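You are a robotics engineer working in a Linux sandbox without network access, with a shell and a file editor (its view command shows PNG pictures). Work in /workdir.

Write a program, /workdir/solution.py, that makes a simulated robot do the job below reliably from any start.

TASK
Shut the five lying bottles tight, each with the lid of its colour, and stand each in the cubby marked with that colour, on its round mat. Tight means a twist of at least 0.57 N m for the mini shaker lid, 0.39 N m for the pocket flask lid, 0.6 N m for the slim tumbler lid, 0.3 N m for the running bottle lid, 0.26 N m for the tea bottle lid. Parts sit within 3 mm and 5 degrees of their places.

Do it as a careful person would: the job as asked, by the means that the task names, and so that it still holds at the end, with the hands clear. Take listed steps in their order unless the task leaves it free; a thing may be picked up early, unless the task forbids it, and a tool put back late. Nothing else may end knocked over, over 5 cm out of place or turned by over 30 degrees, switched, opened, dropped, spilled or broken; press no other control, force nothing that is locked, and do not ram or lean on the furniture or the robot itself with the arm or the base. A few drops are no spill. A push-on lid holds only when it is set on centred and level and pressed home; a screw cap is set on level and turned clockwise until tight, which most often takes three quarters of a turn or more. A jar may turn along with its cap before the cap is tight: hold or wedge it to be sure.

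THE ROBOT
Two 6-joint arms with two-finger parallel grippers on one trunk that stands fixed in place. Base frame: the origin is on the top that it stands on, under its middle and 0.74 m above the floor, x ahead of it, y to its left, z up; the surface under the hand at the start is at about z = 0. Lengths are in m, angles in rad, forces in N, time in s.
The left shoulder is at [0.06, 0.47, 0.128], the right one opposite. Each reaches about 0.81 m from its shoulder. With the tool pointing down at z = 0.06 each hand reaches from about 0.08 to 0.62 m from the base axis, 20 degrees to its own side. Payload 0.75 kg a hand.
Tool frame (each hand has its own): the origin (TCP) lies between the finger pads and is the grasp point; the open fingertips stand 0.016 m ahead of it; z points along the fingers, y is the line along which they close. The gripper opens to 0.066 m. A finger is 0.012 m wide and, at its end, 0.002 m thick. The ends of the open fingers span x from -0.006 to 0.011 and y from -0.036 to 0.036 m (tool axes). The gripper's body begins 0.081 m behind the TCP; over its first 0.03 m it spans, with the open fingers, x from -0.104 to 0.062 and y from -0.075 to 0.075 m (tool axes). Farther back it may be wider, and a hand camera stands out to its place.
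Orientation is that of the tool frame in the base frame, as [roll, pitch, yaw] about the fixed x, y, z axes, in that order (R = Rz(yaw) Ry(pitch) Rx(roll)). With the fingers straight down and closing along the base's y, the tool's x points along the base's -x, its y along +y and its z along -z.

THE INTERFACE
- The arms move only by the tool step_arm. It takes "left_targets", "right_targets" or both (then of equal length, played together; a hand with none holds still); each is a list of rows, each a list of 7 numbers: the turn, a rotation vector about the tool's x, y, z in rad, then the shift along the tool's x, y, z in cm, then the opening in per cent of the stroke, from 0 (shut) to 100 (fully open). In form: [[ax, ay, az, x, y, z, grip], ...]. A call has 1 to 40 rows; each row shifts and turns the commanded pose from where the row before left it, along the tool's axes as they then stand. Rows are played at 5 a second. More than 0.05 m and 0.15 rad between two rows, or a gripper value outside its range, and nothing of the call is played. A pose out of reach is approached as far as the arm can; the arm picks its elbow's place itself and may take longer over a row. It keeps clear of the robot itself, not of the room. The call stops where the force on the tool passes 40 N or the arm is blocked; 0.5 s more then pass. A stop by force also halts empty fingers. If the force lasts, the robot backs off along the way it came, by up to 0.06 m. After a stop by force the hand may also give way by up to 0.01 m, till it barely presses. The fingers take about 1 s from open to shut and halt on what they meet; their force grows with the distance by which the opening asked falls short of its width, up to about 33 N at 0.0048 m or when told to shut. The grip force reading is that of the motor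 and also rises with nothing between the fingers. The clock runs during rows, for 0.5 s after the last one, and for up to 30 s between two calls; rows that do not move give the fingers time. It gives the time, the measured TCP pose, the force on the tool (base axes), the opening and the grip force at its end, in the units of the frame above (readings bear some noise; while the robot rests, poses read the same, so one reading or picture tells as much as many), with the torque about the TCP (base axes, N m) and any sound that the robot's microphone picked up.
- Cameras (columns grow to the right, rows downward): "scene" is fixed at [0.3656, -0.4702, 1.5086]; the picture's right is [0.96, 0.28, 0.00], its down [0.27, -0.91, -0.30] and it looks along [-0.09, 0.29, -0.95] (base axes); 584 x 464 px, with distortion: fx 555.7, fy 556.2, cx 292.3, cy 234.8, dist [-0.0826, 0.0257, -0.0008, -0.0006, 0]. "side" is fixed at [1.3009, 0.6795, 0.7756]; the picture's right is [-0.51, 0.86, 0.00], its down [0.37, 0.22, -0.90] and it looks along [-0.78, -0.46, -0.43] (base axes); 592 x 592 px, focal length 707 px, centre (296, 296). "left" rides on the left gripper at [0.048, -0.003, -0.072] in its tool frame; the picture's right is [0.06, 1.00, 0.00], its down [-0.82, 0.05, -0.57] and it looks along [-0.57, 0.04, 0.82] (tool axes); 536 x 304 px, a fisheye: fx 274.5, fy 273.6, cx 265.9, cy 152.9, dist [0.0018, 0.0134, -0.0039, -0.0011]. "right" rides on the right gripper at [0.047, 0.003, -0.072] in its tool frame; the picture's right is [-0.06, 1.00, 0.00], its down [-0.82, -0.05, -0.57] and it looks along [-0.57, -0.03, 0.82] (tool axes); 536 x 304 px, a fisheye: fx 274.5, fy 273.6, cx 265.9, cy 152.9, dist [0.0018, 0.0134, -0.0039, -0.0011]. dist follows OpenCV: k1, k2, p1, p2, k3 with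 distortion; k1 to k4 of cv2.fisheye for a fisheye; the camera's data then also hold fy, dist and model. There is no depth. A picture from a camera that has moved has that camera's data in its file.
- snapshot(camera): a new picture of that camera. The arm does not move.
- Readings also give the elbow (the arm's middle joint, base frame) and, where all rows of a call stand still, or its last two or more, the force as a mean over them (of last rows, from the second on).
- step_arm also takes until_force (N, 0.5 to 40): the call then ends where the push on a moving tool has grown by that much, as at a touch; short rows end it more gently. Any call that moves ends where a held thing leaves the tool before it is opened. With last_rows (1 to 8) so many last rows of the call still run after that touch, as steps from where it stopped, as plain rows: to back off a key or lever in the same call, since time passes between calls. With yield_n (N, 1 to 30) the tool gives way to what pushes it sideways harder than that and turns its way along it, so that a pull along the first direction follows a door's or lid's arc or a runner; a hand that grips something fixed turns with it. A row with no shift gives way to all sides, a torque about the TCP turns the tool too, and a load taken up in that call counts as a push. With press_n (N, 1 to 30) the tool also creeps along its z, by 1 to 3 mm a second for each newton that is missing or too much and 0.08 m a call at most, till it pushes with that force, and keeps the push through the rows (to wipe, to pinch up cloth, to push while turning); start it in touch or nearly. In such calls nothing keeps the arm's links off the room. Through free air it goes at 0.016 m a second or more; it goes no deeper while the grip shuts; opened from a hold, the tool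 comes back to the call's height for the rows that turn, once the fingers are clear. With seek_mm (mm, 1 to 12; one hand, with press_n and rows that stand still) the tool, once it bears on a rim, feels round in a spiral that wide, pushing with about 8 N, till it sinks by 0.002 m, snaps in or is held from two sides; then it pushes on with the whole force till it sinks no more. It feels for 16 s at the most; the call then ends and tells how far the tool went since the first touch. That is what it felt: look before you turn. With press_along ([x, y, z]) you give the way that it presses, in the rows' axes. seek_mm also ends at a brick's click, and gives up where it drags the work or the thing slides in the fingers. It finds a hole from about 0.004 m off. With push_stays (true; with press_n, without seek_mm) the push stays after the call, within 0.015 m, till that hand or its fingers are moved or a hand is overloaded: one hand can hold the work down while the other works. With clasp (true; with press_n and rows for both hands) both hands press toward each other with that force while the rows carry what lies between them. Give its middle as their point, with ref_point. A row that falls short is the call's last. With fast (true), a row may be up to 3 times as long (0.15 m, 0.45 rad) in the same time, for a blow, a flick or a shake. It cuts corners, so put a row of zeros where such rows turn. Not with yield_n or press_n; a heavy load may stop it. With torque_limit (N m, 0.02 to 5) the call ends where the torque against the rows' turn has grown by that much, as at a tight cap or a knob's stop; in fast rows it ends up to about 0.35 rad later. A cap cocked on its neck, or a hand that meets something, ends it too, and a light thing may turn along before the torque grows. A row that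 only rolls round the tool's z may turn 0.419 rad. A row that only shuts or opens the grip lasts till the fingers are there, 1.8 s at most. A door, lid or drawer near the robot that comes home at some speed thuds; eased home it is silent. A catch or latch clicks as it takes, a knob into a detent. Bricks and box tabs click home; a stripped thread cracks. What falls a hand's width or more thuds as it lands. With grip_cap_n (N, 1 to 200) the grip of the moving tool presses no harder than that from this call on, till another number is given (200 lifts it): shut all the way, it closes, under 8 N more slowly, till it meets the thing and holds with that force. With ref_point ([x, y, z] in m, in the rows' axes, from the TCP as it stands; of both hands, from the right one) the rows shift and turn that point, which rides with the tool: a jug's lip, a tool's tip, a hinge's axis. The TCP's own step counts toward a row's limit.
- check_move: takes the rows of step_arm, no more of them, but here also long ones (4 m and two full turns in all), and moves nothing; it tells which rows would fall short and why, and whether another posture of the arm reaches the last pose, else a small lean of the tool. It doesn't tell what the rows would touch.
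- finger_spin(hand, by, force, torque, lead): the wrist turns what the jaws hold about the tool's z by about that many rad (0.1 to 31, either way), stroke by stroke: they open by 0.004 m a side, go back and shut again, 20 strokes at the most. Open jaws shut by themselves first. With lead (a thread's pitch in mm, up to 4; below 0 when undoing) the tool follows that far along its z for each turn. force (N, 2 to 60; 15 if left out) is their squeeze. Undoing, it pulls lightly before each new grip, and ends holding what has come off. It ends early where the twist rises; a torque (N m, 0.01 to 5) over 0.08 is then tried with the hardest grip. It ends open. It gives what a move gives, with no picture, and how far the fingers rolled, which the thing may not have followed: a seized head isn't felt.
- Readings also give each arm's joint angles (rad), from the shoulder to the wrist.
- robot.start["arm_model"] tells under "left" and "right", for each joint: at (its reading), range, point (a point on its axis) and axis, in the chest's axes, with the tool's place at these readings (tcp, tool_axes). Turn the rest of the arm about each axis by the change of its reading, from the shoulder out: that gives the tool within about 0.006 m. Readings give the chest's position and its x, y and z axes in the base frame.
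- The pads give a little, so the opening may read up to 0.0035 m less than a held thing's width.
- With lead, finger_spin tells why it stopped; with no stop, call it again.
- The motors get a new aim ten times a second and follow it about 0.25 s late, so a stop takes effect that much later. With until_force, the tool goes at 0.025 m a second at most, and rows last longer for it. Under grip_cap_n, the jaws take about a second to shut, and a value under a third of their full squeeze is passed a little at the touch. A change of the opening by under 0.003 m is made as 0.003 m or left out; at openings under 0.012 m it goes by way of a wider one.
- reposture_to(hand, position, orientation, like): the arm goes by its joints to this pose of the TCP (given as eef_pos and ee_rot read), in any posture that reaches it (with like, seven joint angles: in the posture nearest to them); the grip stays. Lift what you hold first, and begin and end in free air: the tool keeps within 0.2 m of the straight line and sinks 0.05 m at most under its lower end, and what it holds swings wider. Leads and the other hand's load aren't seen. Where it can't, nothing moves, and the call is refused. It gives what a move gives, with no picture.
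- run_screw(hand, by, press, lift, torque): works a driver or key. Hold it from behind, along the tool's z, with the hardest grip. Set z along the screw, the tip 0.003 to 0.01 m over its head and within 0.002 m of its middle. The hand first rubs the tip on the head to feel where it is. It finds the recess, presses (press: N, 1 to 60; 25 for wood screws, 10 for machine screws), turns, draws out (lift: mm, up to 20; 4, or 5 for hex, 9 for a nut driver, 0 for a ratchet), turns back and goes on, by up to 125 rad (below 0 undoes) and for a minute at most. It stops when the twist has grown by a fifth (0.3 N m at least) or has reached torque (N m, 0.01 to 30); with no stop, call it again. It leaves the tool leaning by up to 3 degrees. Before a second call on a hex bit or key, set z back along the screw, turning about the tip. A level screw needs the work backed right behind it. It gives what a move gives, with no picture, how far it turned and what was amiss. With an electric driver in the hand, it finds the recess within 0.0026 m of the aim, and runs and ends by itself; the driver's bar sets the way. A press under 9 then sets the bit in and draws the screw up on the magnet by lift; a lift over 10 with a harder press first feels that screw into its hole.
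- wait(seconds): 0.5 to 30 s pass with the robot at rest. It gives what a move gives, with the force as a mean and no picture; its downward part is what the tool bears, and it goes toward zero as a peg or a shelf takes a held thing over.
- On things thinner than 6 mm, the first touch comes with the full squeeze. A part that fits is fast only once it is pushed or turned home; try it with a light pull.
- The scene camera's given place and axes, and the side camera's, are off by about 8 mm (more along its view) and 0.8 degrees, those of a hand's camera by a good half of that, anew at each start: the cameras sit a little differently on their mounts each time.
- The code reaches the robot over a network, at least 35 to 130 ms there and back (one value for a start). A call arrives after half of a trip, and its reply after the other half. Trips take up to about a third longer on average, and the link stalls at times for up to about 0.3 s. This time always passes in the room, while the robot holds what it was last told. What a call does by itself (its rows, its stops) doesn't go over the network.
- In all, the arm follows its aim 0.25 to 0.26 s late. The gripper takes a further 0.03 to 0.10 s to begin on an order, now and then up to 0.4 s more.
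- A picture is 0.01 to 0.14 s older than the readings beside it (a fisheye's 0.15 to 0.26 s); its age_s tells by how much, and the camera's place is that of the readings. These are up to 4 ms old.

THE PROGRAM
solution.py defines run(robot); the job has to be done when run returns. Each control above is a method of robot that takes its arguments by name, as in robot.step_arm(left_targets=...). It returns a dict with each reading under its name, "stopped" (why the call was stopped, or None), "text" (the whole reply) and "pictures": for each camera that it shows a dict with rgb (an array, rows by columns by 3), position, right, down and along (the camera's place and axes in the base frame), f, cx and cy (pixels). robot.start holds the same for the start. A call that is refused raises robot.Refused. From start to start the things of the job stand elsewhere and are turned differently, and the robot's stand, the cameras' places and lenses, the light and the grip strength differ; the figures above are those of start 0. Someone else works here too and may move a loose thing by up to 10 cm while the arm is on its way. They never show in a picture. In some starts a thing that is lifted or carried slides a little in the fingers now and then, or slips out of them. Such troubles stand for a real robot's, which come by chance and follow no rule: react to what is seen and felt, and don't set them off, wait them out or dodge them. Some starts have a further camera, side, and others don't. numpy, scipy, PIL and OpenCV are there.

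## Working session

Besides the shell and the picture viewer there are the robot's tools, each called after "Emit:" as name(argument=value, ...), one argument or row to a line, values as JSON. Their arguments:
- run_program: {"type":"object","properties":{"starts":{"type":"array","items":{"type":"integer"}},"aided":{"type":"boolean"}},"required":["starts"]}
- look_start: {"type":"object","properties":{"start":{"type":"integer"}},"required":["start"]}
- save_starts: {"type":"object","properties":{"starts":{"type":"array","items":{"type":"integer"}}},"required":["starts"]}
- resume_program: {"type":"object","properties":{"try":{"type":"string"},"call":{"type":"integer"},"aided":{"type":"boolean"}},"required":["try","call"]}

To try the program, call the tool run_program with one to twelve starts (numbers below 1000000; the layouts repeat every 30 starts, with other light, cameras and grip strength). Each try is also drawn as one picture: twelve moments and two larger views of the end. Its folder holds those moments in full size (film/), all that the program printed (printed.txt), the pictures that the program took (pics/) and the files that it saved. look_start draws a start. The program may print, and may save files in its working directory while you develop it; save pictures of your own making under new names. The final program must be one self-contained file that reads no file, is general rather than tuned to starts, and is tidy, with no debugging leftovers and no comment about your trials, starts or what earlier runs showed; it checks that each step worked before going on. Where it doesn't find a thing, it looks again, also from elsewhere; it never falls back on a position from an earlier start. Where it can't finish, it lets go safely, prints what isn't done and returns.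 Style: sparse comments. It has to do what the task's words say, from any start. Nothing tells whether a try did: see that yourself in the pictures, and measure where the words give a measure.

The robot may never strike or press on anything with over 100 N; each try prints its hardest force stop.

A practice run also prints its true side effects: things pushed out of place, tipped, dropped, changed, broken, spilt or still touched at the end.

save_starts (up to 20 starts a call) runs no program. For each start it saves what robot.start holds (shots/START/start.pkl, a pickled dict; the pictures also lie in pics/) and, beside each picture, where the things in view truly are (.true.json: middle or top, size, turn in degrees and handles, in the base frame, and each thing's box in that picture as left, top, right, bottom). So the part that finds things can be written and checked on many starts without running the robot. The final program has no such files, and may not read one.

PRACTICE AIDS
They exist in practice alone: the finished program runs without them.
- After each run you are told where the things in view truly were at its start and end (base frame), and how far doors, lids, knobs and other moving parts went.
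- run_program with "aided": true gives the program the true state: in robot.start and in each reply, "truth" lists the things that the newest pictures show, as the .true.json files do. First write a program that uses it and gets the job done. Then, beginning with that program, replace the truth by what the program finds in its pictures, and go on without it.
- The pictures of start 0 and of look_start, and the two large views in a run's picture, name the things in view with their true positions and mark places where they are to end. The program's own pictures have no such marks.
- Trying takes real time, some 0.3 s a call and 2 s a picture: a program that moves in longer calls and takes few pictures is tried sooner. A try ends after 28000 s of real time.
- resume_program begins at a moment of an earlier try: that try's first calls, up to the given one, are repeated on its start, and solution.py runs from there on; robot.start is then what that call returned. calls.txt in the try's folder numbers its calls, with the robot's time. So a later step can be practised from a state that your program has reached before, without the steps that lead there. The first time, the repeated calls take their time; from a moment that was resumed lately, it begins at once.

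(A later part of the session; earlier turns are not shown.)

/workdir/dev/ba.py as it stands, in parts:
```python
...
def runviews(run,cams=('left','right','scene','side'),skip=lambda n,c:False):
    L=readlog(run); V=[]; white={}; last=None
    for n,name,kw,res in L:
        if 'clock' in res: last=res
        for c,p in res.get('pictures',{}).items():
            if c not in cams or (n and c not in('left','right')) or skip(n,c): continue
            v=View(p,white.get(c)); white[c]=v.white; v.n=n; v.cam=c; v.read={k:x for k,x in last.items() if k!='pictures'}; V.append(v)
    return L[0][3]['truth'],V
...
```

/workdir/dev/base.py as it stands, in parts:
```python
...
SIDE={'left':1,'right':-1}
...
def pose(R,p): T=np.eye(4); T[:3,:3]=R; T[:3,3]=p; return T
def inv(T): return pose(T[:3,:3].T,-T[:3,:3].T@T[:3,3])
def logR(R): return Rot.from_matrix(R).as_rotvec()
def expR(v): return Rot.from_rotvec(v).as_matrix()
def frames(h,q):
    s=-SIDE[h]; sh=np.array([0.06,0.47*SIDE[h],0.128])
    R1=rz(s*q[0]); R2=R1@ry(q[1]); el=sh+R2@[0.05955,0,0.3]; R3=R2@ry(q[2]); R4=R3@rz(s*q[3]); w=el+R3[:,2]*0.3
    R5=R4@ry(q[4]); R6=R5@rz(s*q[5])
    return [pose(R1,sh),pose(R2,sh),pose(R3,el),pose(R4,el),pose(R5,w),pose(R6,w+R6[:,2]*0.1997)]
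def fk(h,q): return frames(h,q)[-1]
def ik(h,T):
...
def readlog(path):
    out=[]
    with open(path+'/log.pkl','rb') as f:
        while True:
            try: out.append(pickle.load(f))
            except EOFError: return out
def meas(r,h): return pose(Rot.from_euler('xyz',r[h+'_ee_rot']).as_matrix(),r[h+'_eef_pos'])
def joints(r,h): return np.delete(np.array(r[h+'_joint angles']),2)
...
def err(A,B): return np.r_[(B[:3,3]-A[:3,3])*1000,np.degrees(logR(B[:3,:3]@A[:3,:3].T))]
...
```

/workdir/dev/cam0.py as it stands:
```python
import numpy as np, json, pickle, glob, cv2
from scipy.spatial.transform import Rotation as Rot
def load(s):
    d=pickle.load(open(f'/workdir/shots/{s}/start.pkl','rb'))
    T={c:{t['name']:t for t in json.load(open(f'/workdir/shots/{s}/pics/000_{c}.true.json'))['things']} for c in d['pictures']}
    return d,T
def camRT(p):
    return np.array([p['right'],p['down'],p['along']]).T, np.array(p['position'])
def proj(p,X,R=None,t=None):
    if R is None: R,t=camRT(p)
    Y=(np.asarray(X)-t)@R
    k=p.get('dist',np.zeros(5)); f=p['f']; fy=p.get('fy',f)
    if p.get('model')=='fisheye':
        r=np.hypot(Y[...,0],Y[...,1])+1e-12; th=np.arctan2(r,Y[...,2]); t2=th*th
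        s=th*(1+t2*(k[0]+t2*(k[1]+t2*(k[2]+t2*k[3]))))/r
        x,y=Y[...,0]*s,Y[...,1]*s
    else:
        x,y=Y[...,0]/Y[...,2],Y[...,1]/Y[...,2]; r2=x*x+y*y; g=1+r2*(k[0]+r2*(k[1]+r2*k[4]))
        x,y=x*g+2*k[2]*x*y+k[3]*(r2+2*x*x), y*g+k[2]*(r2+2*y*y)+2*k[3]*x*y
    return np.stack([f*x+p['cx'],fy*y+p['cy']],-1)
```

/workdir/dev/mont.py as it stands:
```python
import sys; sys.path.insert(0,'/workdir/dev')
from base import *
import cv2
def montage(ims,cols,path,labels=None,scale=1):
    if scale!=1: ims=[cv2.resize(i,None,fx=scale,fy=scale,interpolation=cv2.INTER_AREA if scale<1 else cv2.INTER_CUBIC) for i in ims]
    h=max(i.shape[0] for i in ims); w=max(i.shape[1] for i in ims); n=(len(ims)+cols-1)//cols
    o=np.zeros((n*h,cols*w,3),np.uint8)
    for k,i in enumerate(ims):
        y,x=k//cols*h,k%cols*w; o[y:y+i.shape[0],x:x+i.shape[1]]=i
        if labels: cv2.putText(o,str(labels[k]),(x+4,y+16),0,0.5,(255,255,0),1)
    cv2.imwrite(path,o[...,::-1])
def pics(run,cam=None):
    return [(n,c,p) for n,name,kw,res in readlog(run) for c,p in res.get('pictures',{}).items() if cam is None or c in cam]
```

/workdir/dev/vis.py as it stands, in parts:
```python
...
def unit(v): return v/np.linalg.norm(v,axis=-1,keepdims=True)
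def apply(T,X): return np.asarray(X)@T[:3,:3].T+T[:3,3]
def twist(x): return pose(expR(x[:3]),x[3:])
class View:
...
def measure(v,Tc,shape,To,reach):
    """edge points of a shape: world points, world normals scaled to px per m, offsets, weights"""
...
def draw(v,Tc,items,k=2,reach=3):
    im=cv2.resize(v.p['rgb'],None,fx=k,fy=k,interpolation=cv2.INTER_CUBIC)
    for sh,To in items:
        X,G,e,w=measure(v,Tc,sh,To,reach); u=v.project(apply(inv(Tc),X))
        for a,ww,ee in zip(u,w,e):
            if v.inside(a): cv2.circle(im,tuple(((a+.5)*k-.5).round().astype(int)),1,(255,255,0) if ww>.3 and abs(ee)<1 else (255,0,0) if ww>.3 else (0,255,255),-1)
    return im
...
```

```bash
cd /workdir; cat > dev/ke.py <<'E'
from vis import *
from scipy.optimize import least_squares
D=pickle.load(open('/workdir/dev/poses6.pkl','rb'))
for h in ('left','right'):
    d=[x for x in D if x[1]==h]
    M=inv(meas(d[0][2],h))@d[0][3]
    Q=[joints(x[2],h) for x in d]
    def res(x,model,raw=False):
        out=[]
        for (n,c,r,T0,T,C),q in zip(d,Q):
            P=model(x,q)@M@twist(x[:6]); e=np.r_[logR(T[:3,:3]@P[:3,:3].T),T[:3,3]-P[:3,3]]
            out.append(e if raw else np.linalg.solve(np.linalg.cholesky(C+np.diag([.001**2]*3+[.0004**2]*3)),e))
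        return np.array(out) if raw else np.r_[np.concatenate(out),x[:3]/.008,x[3:6]/.004,x[6:]/.05]
    def grav(q):
        F=frames(h,q); ax=[F[0][:3,2]*-SIDE[h],F[1][:3,1],F[2][:3,1],F[3][:3,2]*-SIDE[h],F[4][:3,1],F[5][:3,2]*-SIDE[h]]
        m=[(1,.8,apply(F[1],[.02,0,.2])),(2,.32,apply(F[2],[0,0,.1])),(3,.41,apply(F[3],[0,0,.25])),(4,.12,apply(F[4],[0,0,.05])),(5,.8,apply(F[5],[-.01,0,-.1]))]
        return np.array([sum(ax[j]@np.cross(c-F[j][:3,3],[0,0,-9.81*w]) for i,w,c in m if i>=j) for j in range(6)])
    for name,n,model in [('offsets',6,lambda x,q:fk(h,q+x[6:12])),('off+grav',12,lambda x,q:fk(h,q+x[6:12]+x[12:18]*grav(q))),
                         ('off+grav+tcp',18,lambda x,q:fk(h,q+x[6:12]+x[12:18]*grav(q))@twist(x[18:24]*[1,1,1,0,0,0]))]:
        s=least_squares(res,np.zeros(6+n),args=(model,)); print(h,name,'cost',s.cost.round(1),'mount',np.degrees(s.x[:3]).round(2),(s.x[3:6]*1000).round(1),'par',np.degrees(s.x[6:]).round(2))
        if name=='off+grav':
            for x,e,q in zip(d,res(s.x,model,True),Q):
                Tt=x[4]@inv(M@twist(s.x[:6])); Tr=meas(x[2],h); q2=min(ik(h,Tt),key=lambda a:abs(a-q).sum()) if ik(h,Tt) else q
                print(x[0],'res',np.degrees(e[:3]).round(1),(e[3:]*1000).round(1),'tcp err',err(Tr,Tt).round(1),'dq',np.degrees(q2-q).round(1))
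E
python3 dev/ke.py
```

```text
left offsets cost 196.7 mount [-0.47  0.32  0.28] [1.4 1.9 8.5] par [-0.5   0.85 -1.29  0.01  2.47 -2.56]
left off+grav cost 164.9 mount [-0.51  0.29  0.26] [1.5 2.  7.9] par [-0.47  1.93 -0.79 -0.01  2.44 -2.55  0.   -0.14 -0.14 -0.09 -0.25 -0.88]
0 res [-0.2 -0.3 -0.1] [-0.8 -0.3 -1.9] tcp err [-1.1  1.6 -1.1 -0.2  2.3 -2.1] dq [-0.5  1.2 -0.7  0.2  1.8 -2.6]
3 res [-0.1 -0.1 -0.1] [ 0.7 -1.1 -1.2] tcp err [-0.9  1.7  1.1 -1.3  2.2 -1.9] dq [-0.3  1.2 -1.3  0.2  2.3 -2.5]
5 res [-0.1 -0.1 -0.1] [ 1.1 -1.  -1.5] tcp err [-0.8  1.7  1.  -1.3  2.2 -1.9] dq [-0.4  1.2 -1.3  0.2  2.3 -2.5]
7 res [-0.1 -0.1 -0. ] [ 1.  -0.9 -1.5] tcp err [-1.   1.7  1.  -1.3  2.3 -1.9] dq [-0.4  1.2 -1.3  0.2  2.2 -2.5]
9 res [-0.2  0.1 -0. ] [ 1.3 -0.8 -2. ] tcp err [-0.7  1.8  0.9 -1.3  2.4 -1.9] dq [-0.4  1.3 -1.3  0.2  2.3 -2.5]
11 res [-0.2 -0.1 -0.1] [ 0.9 -0.9 -1.4] tcp err [-1.2  1.8  1.2 -1.3  2.3 -1.9] dq [-0.4  1.2 -1.3  0.2  2.2 -2.5]
13 res [-0.   0.1 -0. ] [1.4 0.7 0.9] tcp err [ 0.1  5.   2.3  0.   2.1 -2.4] dq [0. 0. 0. 0. 0. 0.]
16 res [-0.1  0.4  0. ] [ 3.1  1.6 -0.2] tcp err [ 2.3  6.5  0.8  0.7  2.2 -2.2] dq [-1.   1.4 -2.   0.3  2.9 -3. ]
19 res [-0.   0.6 -0. ] [3.2 2.2 0.2] tcp err [ 3.2  6.5  0.1  1.3  2.1 -2.2] dq [-1.1  1.3 -2.   0.4  3.  -3.2]
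22 res [-0.5 -0.  -0.1] [1.  3.3 0.5] tcp err [ 1.7  7.7  0.2  0.9  1.5 -2.2] dq [-0.9  0.4 -0.6  0.3  1.9 -3.1]
26 res [ 0.1  0.1 -0.1] [1.8 0.8 0.2] tcp err [ 2.2  5.6  0.1  1.5  1.6 -2.2] dq [-0.7  1.2 -1.8 -0.   2.8 -2.9]
29 res [-0.1  0.  -0.1] [ 1.   1.2 -0.3] tcp err [ 1.6  6.  -0.3  1.3  1.6 -2.1] dq [-0.7  0.8 -1.2  0.1  2.3 -2.9]
32 res [ 0.1  0.2 -0.1] [1.8 1.5 0.1] tcp err [ 2.6  5.5 -0.1  1.5  1.6 -2.2] dq [-0.8  1.  -1.6  0.1  2.7 -2.9]
35 res [-0.1  0.1 -0.1] [-1.1  0.6  0.2] tcp err [-1.2  0.3 -0.5 -0.1 -0.2 -3.1] dq [-0.5  0.9 -1.1  0.3  2.5 -2.8]
38 res [ 0.1  0.3 -0.1] [-0.4 -1.2  0.5] tcp err [-0.5  3.2  3.1 -1.6 -0.1 -2.9] dq [-0.3  0.9 -1.5  0.1  2.7 -2.1]
41 res [ 0.2  0.2 -0. ] [0.7 0.2 0.8] tcp err [ 2.2  6.2  4.1 -1.5  1.3 -2.6] dq [-0.5  0.9 -1.6  0.1  2.9 -2.3]
44 res [ 0.2  0.  -0.1] [ 0.1 -0.1  0.6] tcp err [ 1.8  4.6  4.5 -1.7  1.6 -2.2] dq [-0.4  0.9 -1.4 -0.1  2.8 -2.4]
47 res [ 0.1 -0.2  0.1] [-0.4 -1.1 -1.2] tcp err [-0.7  1.4 -2.2  0.7  1.1 -2.8] dq [-0.2  1.2 -1.1 -0.2  2.  -2.4]
51 res [-0.  -0.2  0. ] [-0.2 -1.4 -0.5] tcp err [-0.9  2.1 -1.2  0.4  2.2 -2.1] dq [-0.2  1.2 -1.2 -0.   2.2 -2.3]
54 res [-0.8 -0.5 -0.2] [-0.9  1.1 -1.9] tcp err [-1.4  3.4 -1.2 -0.8  1.8 -2.3] dq [-0.8  0.8 -0.6  0.6  1.5 -3.3]
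left off+grav+tcp cost 163.9 mount [-0.07  0.03  0.03] [1.8 2.6 8. ] par [-0.47  1.93 -0.79 -0.01  2.44 -1.3  -0.   -0.14 -0.14 -0.09 -0.25 -0.88 -0.37 -0.43  1.3   0.    0.    0.  ]
right offsets cost 183.2 mount [-0.12  0.26  0.32] [-0.8  0.9 -0.3] par [ 0.04  1.03 -1.12 -1.03  1.98  4.24]
right off+grav cost 154.4 mount [-0.13  0.28  0.34] [-0.9  1.2 -0.9] par [ 0.07  1.83 -1.63 -1.06  1.89  4.27 -0.   -0.11  0.14 -0.1  -0.4  -0.27]
0 res [-0.  -0.3  0.1] [-1.6 -1.2 -0.9] tcp err [ 0.9 -3.5 -2.  -2.1  0.9 -4.6] dq [ 0.1  0.9 -0.4 -1.3  1.5  4.2]
75 res [ 0.  -0.2  0. ] [-0.2  2.2  1.1] tcp err [-0.7 -0.4  1.2 -2.9  2.  -3.8] dq [ 0.4  1.1 -1.3 -0.9  2.   4.6]
77 res [ 0.1 -0.1  0. ] [-0.   1.8  0.1] tcp err [-0.6 -0.6  0.8 -2.8  2.  -3.8] dq [ 0.3  1.1 -1.1 -0.9  2.   4.5]
79 res [ 0.1 -0.1  0. ] [-0.2  1.9  0.5] tcp err [-0.8 -0.5  1.1 -2.8  1.8 -3.7] dq [ 0.3  1.1 -1.2 -0.9  2.   4.5]
81 res [ 0.  -0.1 -0. ] [-0.1  1.7  0.2] tcp err [-0.7 -0.7  0.8 -2.8  1.9 -3.7] dq [ 0.3  1.1 -1.1 -0.9  1.9  4.5]
83 res [ 0.  -0.2 -0. ] [-0.5  1.8  0.5] tcp err [-1.1 -0.6  1.  -2.9  1.8 -3.7] dq [ 0.3  1.  -1.  -0.9  1.9  4.6]
85 res [-0.  -0.1 -0.1] [0.  0.  0.3] tcp err [ 0.1 -3.1 -0.4 -3.3  1.3 -3.8] dq [0. 0. 0. 0. 0. 0.]
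88 res [-0.1  0.1  0.1] [ 1.2 -0.4  0.4] tcp err [ 1.9 -4.  -1.5 -2.9  0.5 -4.2] dq [-0.   1.3 -1.6 -1.1  2.2  4.1]
91 res [-0.2  0.2  0. ] [ 2.5 -1.1  0.1] tcp err [ 3.4 -5.  -2.9 -2.3  0.7 -4.2] dq [-0.2  1.4 -1.6 -1.1  2.3  3.9]
94 res [-0.   0.1  0. ] [ 0.7 -2.5 -0.1] tcp err [ 1.5 -5.3 -2.7 -2.1  0.6 -4.1] dq [-0.2  0.8 -0.7 -1.   1.8  3.9]
98 res [-0.2  0.   0.1] [ 1.6  0.4 -0.4] tcp err [ 2.8 -3.7 -3.3 -2.3  0.5 -4.1] dq [-0.   1.4 -1.5 -1.2  2.1  4.1]
101 res [ 0.  -0.1  0. ] [ 1.1 -0.7  0. ] tcp err [ 1.9 -3.7 -3.  -2.1  0.5 -4.2] dq [-0.1  1.1 -1.1 -1.1  1.9  4.1]
104 res [-0.1 -0.   0. ] [ 2.1 -0.9  0.2] tcp err [ 3.1 -4.5 -3.  -2.2  0.5 -3.9] dq [-0.2  1.2 -1.4 -1.1  2.   4. ]
107 res [-0.1  0.   0.1] [-0.4  0.  -0. ] tcp err [-2.5  1.1 -5.  -1.2  3.8 -1.1] dq [ 0.1  1.1 -1.1 -1.1  1.9  4.3]
110 res [-0.2 -0.  -0.1] [-0.6  1.1  1.2] tcp err [-2.7 -1.9 -2.  -3.3  3.4 -0.2] dq [ 0.2  0.9 -1.2 -1.1  1.9  4.7]
113 res [-0.2  0.1  0. ] [ 0.2 -0.1  0.7] tcp err [ 0.6 -4.9 -0.5 -4.9  1.4 -0.9] dq [ 0.1  1.  -1.3 -1.   2.3  4.5]
116 res [-0.1 -0.1  0. ] [-0.8  0.4  0.6] tcp err [-0.  -3.8  0.9 -4.8  1.8 -1. ] dq [ 0.2  0.9 -1.1 -1.1  2.1  4.4]
119 res [ 0.2 -0.2  0. ] [-1.9  0.7 -0.3] tcp err [-1.3 -1.7 -4.1 -1.5  2.8 -3.2] dq [ 0.2  0.9 -0.5 -0.9  1.4  4.3]
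123 res [ 0.1 -0.2 -0. ] [-0.4  1.8 -0.1] tcp err [-0.  -1.5 -2.2 -1.6  1.7 -4.1] dq [ 0.4  1.2 -1.  -1.   1.7  4.6]
126 res [ 1.5 -0.9  0.3] [-1.9 -3.3 -2.3] tcp err [-0.7 -4.8 -2.9 -0.6  0.9 -3.4] dq [-0.7  0.5  0.1  0.   0.3  2.8]
right off+grav+tcp cost 153.4 mount [-0.03 -0.03  0.05] [-0.5  1.3 -0.9] par [ 0.07  1.83 -1.63 -1.06  1.89  2.16 -0.   -0.11  0.14 -0.1  -0.4  -0.27 -0.41 -0.13  2.16  0.    0.    0.  ]
```

```bash
cd /workdir
python3 - <<'E'
import sys; sys.path.insert(0,'/workdir/dev')
from mont import *
from vis import *
L=readlog('runs/005_start6'); P={n:res['pictures']['left'] for n,name,kw,res in L if 'left' in res.get('pictures',{})}
ims=[(255*(P[n]['rgb'][70:304,60:470]/255.)**.6).astype(np.uint8) for n in (54,5)]
montage(ims,1,'pics/a.png',scale=3)
for n in P:
    im=P[n]['rgb'].astype(float); m=im[150:300,160:370].reshape(-1,3) if n<12 else im[:110].reshape(-1,3)
    c=m/m.sum(1,keepdims=True).clip(1); ok=(m.min(1)>130)&(abs(c-1/3).max(1)<.025)&(m.max(1)<240); print(n,np.median(m[ok],0), im[250:260,60:70].mean((0,1)).round(),end=' | ')
E
```

```text
0 [179. 191. 195.] [ 5. 11.  9.] | 3 [167. 179. 178.] [15. 19. 17.] | 5 [170. 181. 182.] [169. 180. 185.] | 7 [165. 176. 178.] [24. 26. 26.] | 9 [166. 177. 180.] [57. 58. 57.] | 11 [176. 188. 188.] [16. 20. 19.] | 13 [162. 167. 159.] [ 6. 11.  9.] | 16 [176. 181. 173.] [ 4. 10.  7.] | 19 [182. 187. 181.] [5. 8. 7.] | 22 [174. 184. 183.] [17. 19. 18.] | 26 [176. 185. 187.] [25. 26. 25.] | 29 [191. 194. 185.] [40. 41. 40.] | 32 [176. 183. 183.] [19. 19. 18.] | 35 [174. 183. 184.] [37. 38. 38.] | 38 [168. 173. 167.] [44. 45. 44.] | 41 [158. 161. 153.] [28. 29. 28.] | 44 [157. 162. 156.] [36. 38. 37.] | 47 [159. 169. 169.] [24. 25. 24.] | 51 [178. 189. 191.] [28. 29. 28.] | 54 [165. 169. 161.] [8. 9. 8.]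 | 
```

View /workdir/pics/a.png

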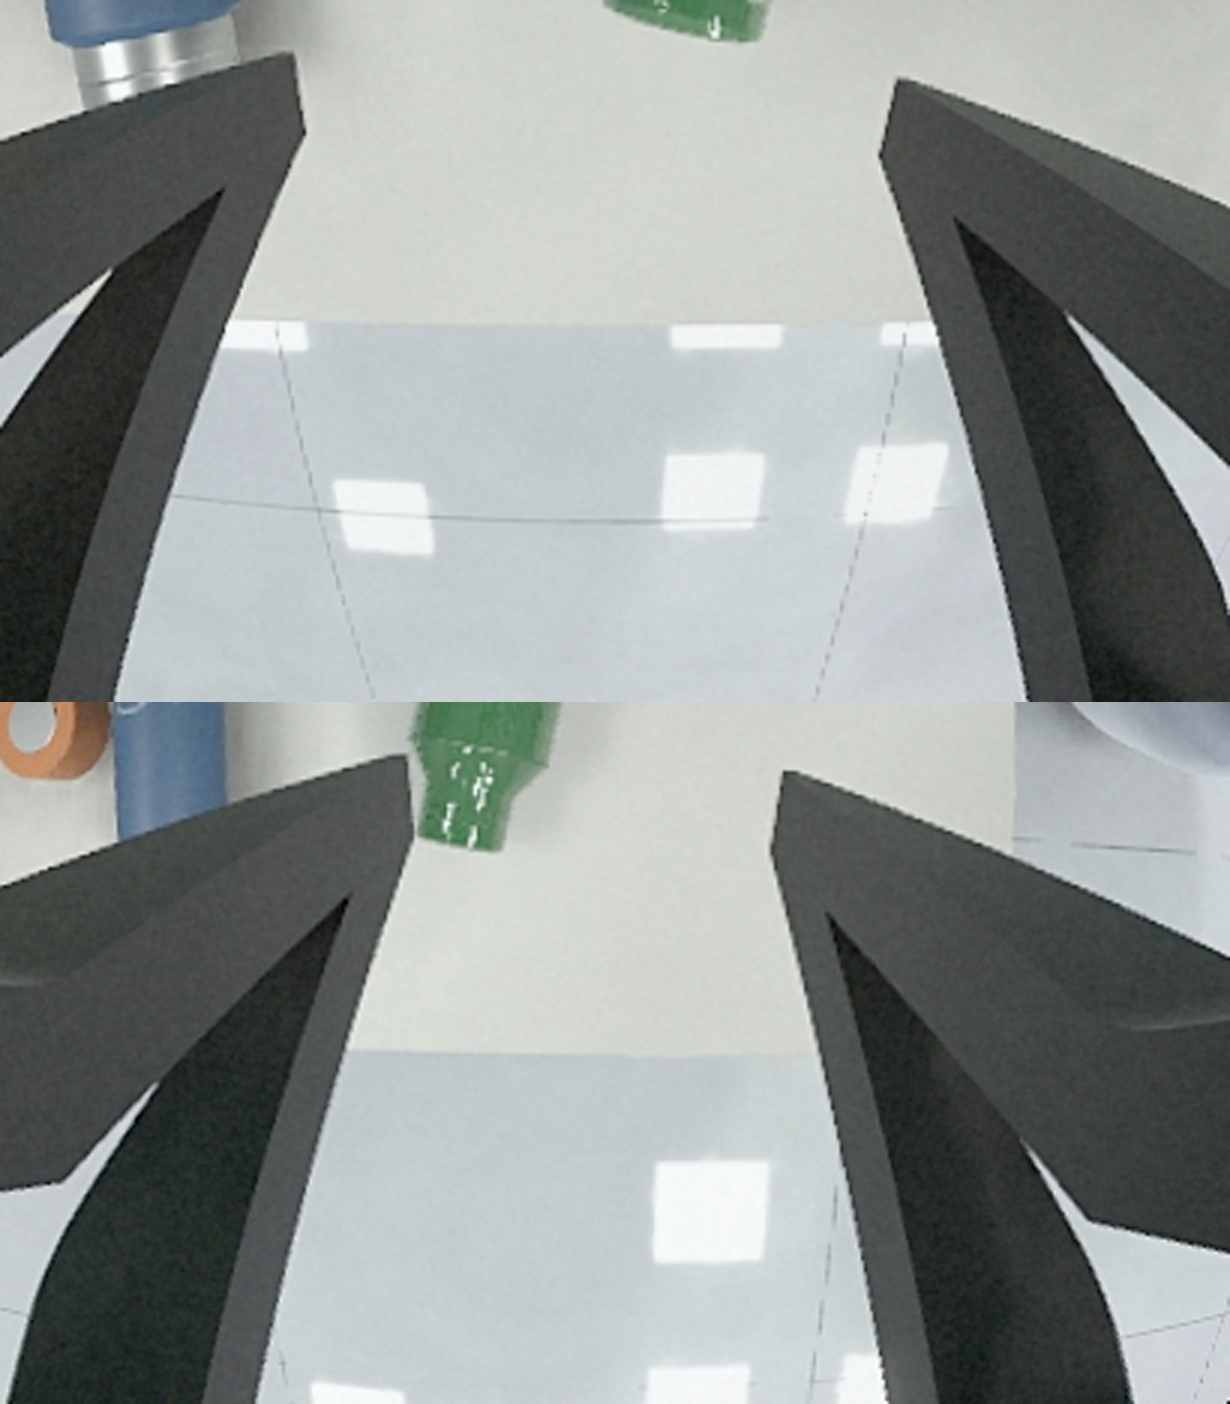

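```bash
cd /workdir; cat > dev/fing.py <<'E'
from vis import *
from mont import montage
from cam0 import load
F0=np.array([[.008,0,.016],[-.003,0,.016],[-.025,.004,-.05],[.022,.012,-.035]])
if os.path.exists('/workdir/dev/fing.npy'): F0=np.load('/workdir/dev/fing.npy')
class Fingers:
    def __init__(s,w,P=None): s.w=w; s.P=F0 if P is None else P
    def outline(s,C,f):
        X=[];N=[]
        for sg in (1,-1):
            P=(s.P+[0,s.w/2,0])*[1,sg,1]; mid=P.mean(0)
            for i,j,n,a,b in ((0,1,8,.15,.85),(1,2,20,.03,.85),(0,3,20,.1,.8)):
                x=P[i]+np.linspace(a,b,n)[:,None]*(P[j]-P[i]); m=unit(np.cross(P[j]-P[i],x-C)); X.append(x); N.append(m*np.sign(((x-mid)*m).sum(1))[:,None])
        return [('black',np.vstack(X),np.vstack(N))]
def fitmount(vs,M0,M,reaches):
    sig=np.r_[[.008]*3,[.005]*3]
    for reach in reaches:
        X,G,e,w=(np.concatenate(a) for a in zip(*[measure(v,M,Fingers(v.w),np.eye(4),reach) for v in vs]))
        J=-np.c_[np.cross(X-M[:3,3],G),G]; x=np.zeros(6); x0=np.r_[logR(M[:3,:3]@M0[:3,:3].T),M[:3,3]-M0[:3,3]]
        for sc in (reach/2,reach/4,reach/8):
            W=w/(1+((e-J@x)/max(sc,.5))**2)/max(sc,.7)**2; H=J.T@(W[:,None]*J)+np.diag(1/sig**2); x=np.linalg.solve(H,J.T@(W*e)-x0/sig**2)
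        M=pose(expR(x[:3])@M[:3,:3],M[:3,3]+x[3:])
    return M
if __name__=='__main__':
    from ba import runviews
    sets=[]; _,V=runviews('runs/005_start6')
    for h in ('left','right'):
        vs=[v for v in V if v.cam==h]
        for v in vs: v.w=v.read[h+'_width']
        sets.append([[v for v in vs[:5] if v.w>.01],inv(meas(vs[0].read,h))@vs[0].T])
    for s in range(40):
        d,T=load(s)
        for h in ('left','right'):
            v=View(d['pictures'][h]); v.w=d[h+'_width']; sets.append([[v],inv(meas(d,h))@v.T])
    print(sets[0][1],sets[1][1],sets[-1][1])
    for S in sets: S.append(fitmount(S[0],S[1],S[1],(40,25,12,8)))
    for reach in (12,8,5,3,3,2,2):
        n=12+6*len(sets); H=np.zeros((n,n)); g=np.zeros(n); R=[]
        H[range(12),range(12)]=1/.01**2
        for k in (8,11): H[k,k]=1e14
        for i,(vs,M0,M) in enumerate(sets):
            c=12+6*i+np.arange(6); sig=np.r_[[.006]*3,[.004]*3]; H[c,c]+=1/sig**2; g[c]-=np.r_[logR(M[:3,:3]@M0[:3,:3].T),M[:3,3]-M0[:3,3]]/sig**2
            for v in vs:
                X,G,e,w=measure(v,M,Fingers(v.w),np.eye(4),reach)
                Js=[(G*(Fingers(v.w,F0+d.reshape(4,3)*1e-6).outline(M[:3,3],v.f)[0][1]-X)/1e-6).sum(1) for d in np.eye(12)]
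                J=np.c_[np.array(Js).T,-np.cross(X-M[:3,3],G),-G]; W=w/(1+(e/(reach/3))**2)/.5**2; cc=np.r_[np.arange(12),c]
                H[np.ix_(cc,cc)]+=J.T@(W[:,None]*J); g[cc]+=J.T@(W*e); R.append(e[w>.5])
        x=np.linalg.solve(H,g); F0+=x[:12].reshape(4,3)
        for i,S in enumerate(sets): d=x[12+6*i:18+6*i]; S[2]=pose(expR(d[:3])@S[2][:3,:3],S[2][:3,3]+d[3:])
        print(reach,np.median(abs(np.concatenate(R))),(F0*1000).round(1).tolist())
    np.save('/workdir/dev/fing.npy',F0)
    E=np.array([err(np.eye(4),inv(S[1])@S[2]) for S in sets]); print(E[:2].round(2),E.mean(0),E.std(0),abs(E).max(0))
    montage([draw(S[0][-1],S[2],[(Fingers(S[0][-1].w),np.eye(4))],1) for S in sets[:9]],3,'pics/a.png')
E
python3 dev/fing.py
```

```text
[[ 0.0616 -0.8167 -0.5738  0.0474]
 [ 0.9981  0.0509  0.0348 -0.0022]
 [ 0.0008 -0.5749  0.8182 -0.0717]
 [ 0.      0.      0.      1.    ]] [[-0.0577 -0.8175 -0.573   0.0473]
 [ 0.9983 -0.0464 -0.0343  0.0021]
 [ 0.0014 -0.574   0.8188 -0.0704]
 [ 0.      0.      0.      1.    ]] [[-0.0611 -0.8167 -0.5738  0.0471]
 [ 0.9981 -0.0495 -0.0359  0.0026]
 [ 0.0009 -0.5749  0.8182 -0.0704]
 [ 0.      0.      0.      1.    ]]
12 0.8627619743347168 [[8.7, 0.2, 17.1], [-1.1, -0.2, 16.2], [-25.5, 6.6, -50.0], [19.6, 21.8, -35.0]]
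8 0.12345099449157715 [[8.7, 0.2, 17.3], [-1.1, -0.2, 16.2], [-25.6, 6.7, -50.0], [18.7, 24.4, -35.0]]
5 0.07730895280838013 [[8.7, 0.2, 17.3], [-1.1, -0.2, 16.2], [-25.7, 6.7, -50.0], [18.6, 24.5, -35.0]]
3 0.07311367988586426 [[8.7, 0.2, 17.2], [-1.1, -0.2, 16.3], [-25.7, 6.7, -50.0], [18.6, 24.6, -35.0]]
3 0.07199090719223022 [[8.7, 0.2, 17.2], [-1.1, -0.2, 16.3], [-25.7, 6.7, -50.0], [18.6, 24.6, -35.0]]
2 0.07171142101287842 [[8.7, 0.2, 17.3], [-1.1, -0.2, 16.3], [-25.7, 6.7, -50.0], [18.6, 24.6, -35.0]]
2 0.0714418888092041 [[8.7, 0.2, 17.3], [-1.1, -0.2, 16.3], [-25.7, 6.7, -50.0], [18.7, 24.6, -35.0]]
[[ 1.98  0.92  9.79 -0.34  0.05  0.74]
 [-1.86 -0.33  2.17 -0.03  0.25  0.25]] [-0.5192  0.0037  0.0012 -0.0091  0.0732  0.0561] [2.5908 2.862  5.156  0.2096 0.2828 0.3853] [ 6.2445  8.8033 14.2716  0.662   0.6362  1.9281]
```

View /workdir/pics/a.png

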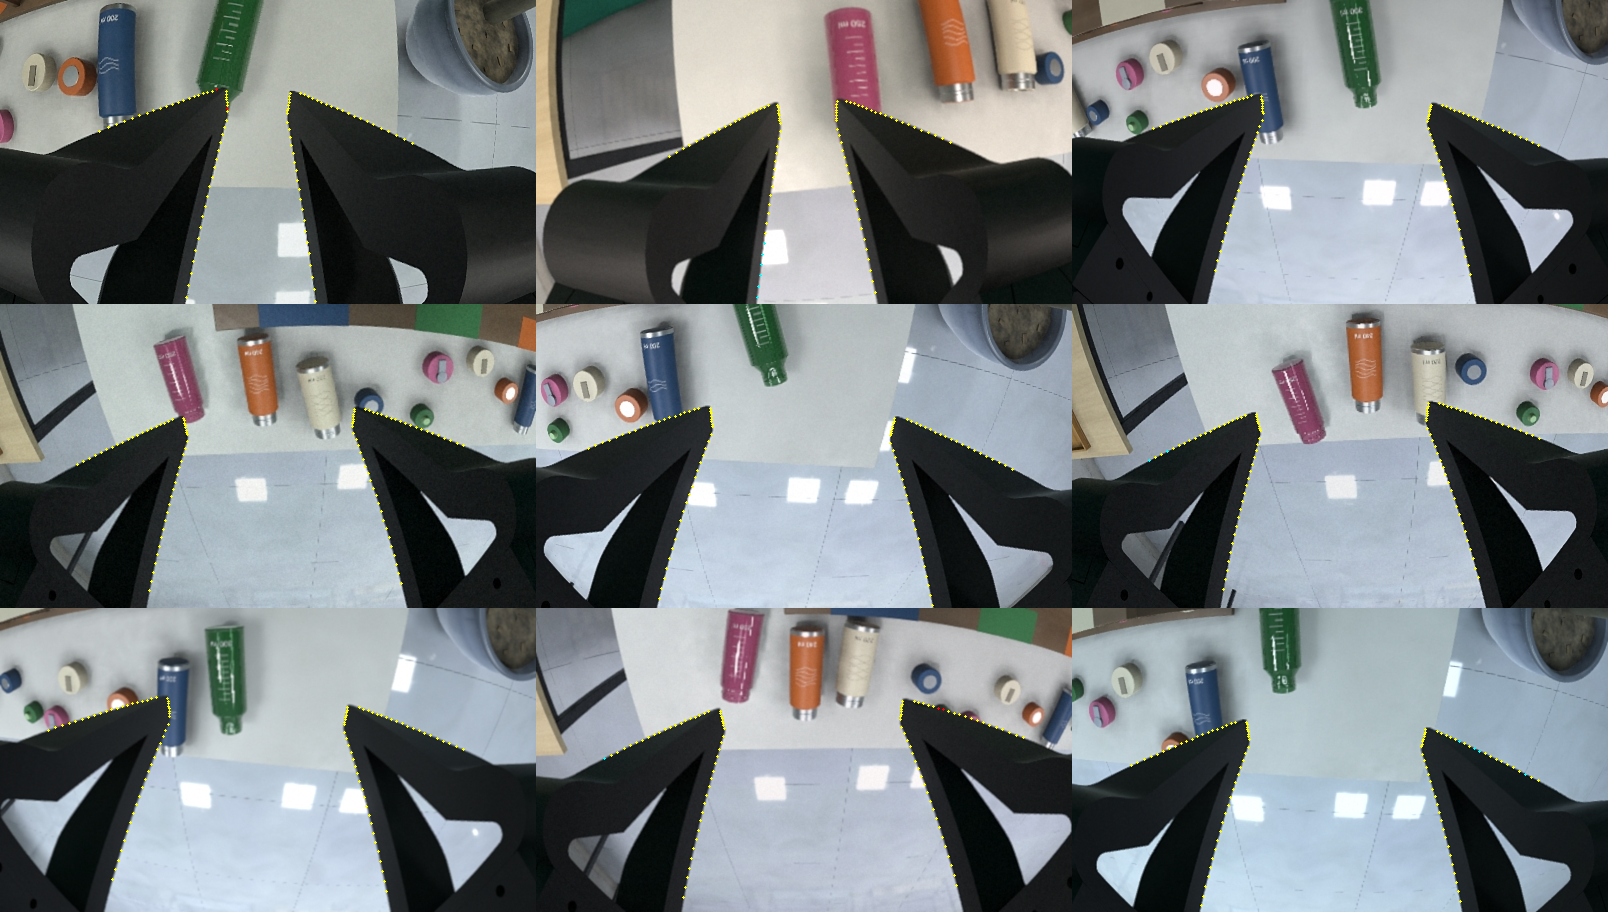

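```bash
cd /workdir
cat > dev/fric.py <<'E'
from base import *
import sys
def grav(h,q):
    F=frames(h,q); ax=[F[0][:3,2]*-SIDE[h],F[1][:3,1],F[2][:3,1],F[3][:3,2]*-SIDE[h],F[4][:3,1],F[5][:3,2]*-SIDE[h]]
    ap=lambda T,x:T[:3,:3]@x+T[:3,3]
    m=[(1,.8,ap(F[1],[.02,0,.2])),(2,.32,ap(F[2],[0,0,.1])),(3,.41,ap(F[3],[0,0,.25])),(4,.12,ap(F[4],[0,0,.05])),(5,.8,ap(F[5],[-.01,0,-.1]))]
    return np.array([sum(ax[j]@np.cross(c-F[j][:3,3],[0,0,-9.81*w]) for i,w,c in m if i>=j) for j in range(6)])
if __name__=='__main__':
  L=readlog(sys.argv[1])
  for h in ('left','right'):
    cmd=meas(L[0][3],h); qp=joints(L[0][3],h)
    for n,name,kw,res in L:
        if name=='step_arm' and h+'_targets' in kw:
            for r in kw[h+'_targets']: cmd=cmd@pose(expR(r[:3]),np.array(r[3:6])/100)
            q=joints(res,h); near=lambda T:min(ik(h,T) or [q],key=lambda a:abs(a-q).sum()); qc=near(cmd); qm=near(meas(res,h))
            if h=='left' and n<66 or n>84 and n<126: print(n,'move',((qm-qp)*1000).round().astype(int),'cmd-meas',((qc-qm)*1000).round().astype(int),'grav',grav(h,q)[1:5].round(1))
            qp=qm
E
python3 dev/fric.py runs/005_start6
```

```text
1 move [   0  559 -323   -1  185   -1] cmd-meas [-3  0 -2  3  0 -1] grav [ 6.3  3.7  0.  -0.3]
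2 move [0 0 0 0 0 0] cmd-meas [-3  1 -2  3  0 -2] grav [ 6.3  3.7  0.  -0.3]
4 move [ 0  1 -1  0  2  0] cmd-meas [-2  0 -1  3 -1 -1] grav [ 6.3  3.7  0.  -0.3]
6 move [ 0 -1  0  0 -2  0] cmd-meas [-2  1 -1  3  0 -1] grav [ 6.3  3.7  0.  -0.3]
8 move [ 0  0 -1  0  0  0] cmd-meas [-2  0  0  3  0 -1] grav [ 6.3  3.7  0.  -0.3]
10 move [ 0  2 -2  0  0  0] cmd-meas [-2 -2  1  3  1 -1] grav [ 6.3  3.7  0.  -0.3]
12 move [ 411   45 -256  162   92  484] cmd-meas [-1 -7  7  8 -2  1] grav [ 6.5  3.7 -0.1 -0.2]
15 move [ 261   87  -26 -108 -209 -140] cmd-meas [  0 -10  12   9  -7  -2] grav [ 7.2  3.9 -0.  -0.1]
18 move [ 109   -5  233  -58 -375  -79] cmd-meas [  2 -29   8   7  -2  -5] grav [7.4 4.1 0.  0.1]
21 move [   1   -6    5   -1    4 1562] cmd-meas [  1 -22   3   8  -6   4] grav [ 7.2  4.   0.1 -0. ]
24 move [    0    -2    -2    -5    -1 -3050] cmd-meas [  1 -21   4  13  -5 -10] grav [ 7.3  4.  -0.1  0. ]
25 move [  0  -1   1   1  -4 -79] cmd-meas [  1 -20   4  12  -1  -8] grav [ 7.3  4.  -0.1  0. ]
28 move [    0    -1     0    -2     2 -1044] cmd-meas [  0 -19   4  14  -3 -11] grav [ 7.2  4.  -0.  -0.1]
31 move [   0   11  219    2 -252 1557] cmd-meas [ 1 -1  8 12 -4  3] grav [ 7.3  4.  -0.   0.1]
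34 move [-128 -180  397  872 -523 2497] cmd-meas [ -5 -25  11  19  -2  -4] grav [ 6.2  4.  -0.4  0.1]
37 move [-131  327 -378  148  697 -547] cmd-meas [-2 -1 -5 15  5 -7] grav [ 7.7  3.6 -0.6 -0.3]
40 move [  64  142 -297 -325  508 -289] cmd-meas [  5   0  -9   6   6 -13] grav [ 8.2  3.4 -0.4 -0.4]
43 move [-168 -145  269 -149    5 -230] cmd-meas [ -4 -26  18   1  -3 -18] grav [ 7.3  3.2 -0.3 -0.5]
46 move [-108 -565  196 -203 -546 1228] cmd-meas [ -7 -14   4   2   0  -3] grav [ 4.8  4.1 -0.2  0.1]
49 move [  -99    19   -66  -319   141 -3070] cmd-meas [ -7   4 -11   3   3 -14] grav [ 4.9  4.  -0.1  0. ]
50 move [  -5    5   -6  -15    9 -158] cmd-meas [ -7   1  -9   3   1 -10] grav [ 4.9  4.  -0.1  0. ]
53 move [ -19  165  223   31 -235 1533] cmd-meas [-6  8  5  4 -1  2] grav [ 5.7  3.8 -0.  -0.1]
56 move [-1  3  1  1  0  0] cmd-meas [-5  8 -1  3  1  1] grav [ 5.7  3.7 -0.  -0.1]
57 move [ 0  0  1  0 -1  0] cmd-meas [-5 11 -5  3  3  0] grav [ 5.7  3.7 -0.  -0.1]
58 move [ 1  5 -1 -1  4  1] cmd-meas [-7  9 -8  4  0 -1] grav [ 5.7  3.7 -0.  -0.1]
59 move [-1  2  1  0 -3 -1] cmd-meas [ -7  10 -14   4   4  -1] grav [ 5.7  3.7 -0.  -0.1]
60 move [ 0  0 -1  0  1  0] cmd-meas [-6  6 -9  4  2  0] grav [ 5.7  3.7 -0.  -0.1]
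61 move [ 0  1 -1  0  1  1] cmd-meas [-5  3 -4  4  0  0] grav [ 5.7  3.7 -0.  -0.1]
62 move [0 0 0 0 0 0] cmd-meas [-5  0  1  4 -1  0] grav [ 5.7  3.7 -0.  -0.1]
63 move [-1 -2  2  1 -6 -1] cmd-meas [-4 -2  3  3  4  1] grav [ 5.7  3.7 -0.  -0.1]
64 move [ 0  1  0 -1  1  2] cmd-meas [-9 -4  4  3  3 -6] grav [ 5.7  3.7 -0.  -0.1]
65 move [-9  1  3  1  1 -2] cmd-meas [-5 -6  2  2  2 -9] grav [ 5.7  3.7 -0.  -0.1]
87 move [ 264   87  -34 -104 -198 -131] cmd-meas [  4  -1   6  -2 -12  -5] grav [ 7.1  3.8 -0.  -0.1]
90 move [ 111   -5  230  -64 -375  -83] cmd-meas [  4 -20   5   2  -7  -4] grav [7.3 4.1 0.  0.1]
93 move [   0   -2    3    1   -9 1560] cmd-meas [  4 -18   2   0   2   7] grav [ 7.2  4.   0.1 -0. ]
96 move [    1    -3     2    -4     1 -3049] cmd-meas [  3 -15   0   5   1  -9] grav [ 7.3  4.  -0.1  0. ]
97 move [  0   1  -1   1   2 -81] cmd-meas [  2 -16   1   3  -1  -5] grav [ 7.2  4.  -0.1  0. ]
100 move [    0    -2     1    -3     6 -1038] cmd-meas [  2 -14   0   6  -7 -14] grav [ 7.2  4.  -0.1 -0.1]
103 move [   0   19  208    4 -250 1556] cmd-meas [ 1 -3 15  3 -9  1] grav [ 7.3  4.  -0.1  0.1]
106 move [-126 -192  415  877 -536 2484] cmd-meas [ -7 -16   2   4   5   6] grav [ 6.1  4.  -0.4  0.1]
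109 move [-131  333 -386  142  710 -539] cmd-meas [-4  2 -6  7  0 -5] grav [ 7.7  3.6 -0.6 -0.3]
112 move [  59  144 -303 -328  505 -289] cmd-meas [  8   1  -5   1   4 -11] grav [ 8.2  3.5 -0.4 -0.4]
115 move [-165 -152  290 -152   -7 -239] cmd-meas [ -3 -18   1  -1   7  -6] grav [ 7.2  3.2 -0.3 -0.5]
118 move [-111 -562  182 -198 -534 1232] cmd-meas [-3 -9  2 -5 -1  5] grav [ 4.8  4.1 -0.2  0.1]
121 move [ -100    22   -66  -317   142 -3070] cmd-meas [ -3   7 -13  -5   0  -6] grav [ 4.9  4.  -0.1  0. ]
122 move [  -3    5   -9  -17   11 -150] cmd-meas [ -5   3  -8  -4  -3 -10] grav [ 4.9  4.  -0.1  0. ]
125 move [ -19  173  223   34 -236 1529] cmd-meas [-5  2  6 -5 -4  5] grav [ 5.7  3.7 -0.  -0.1]
```

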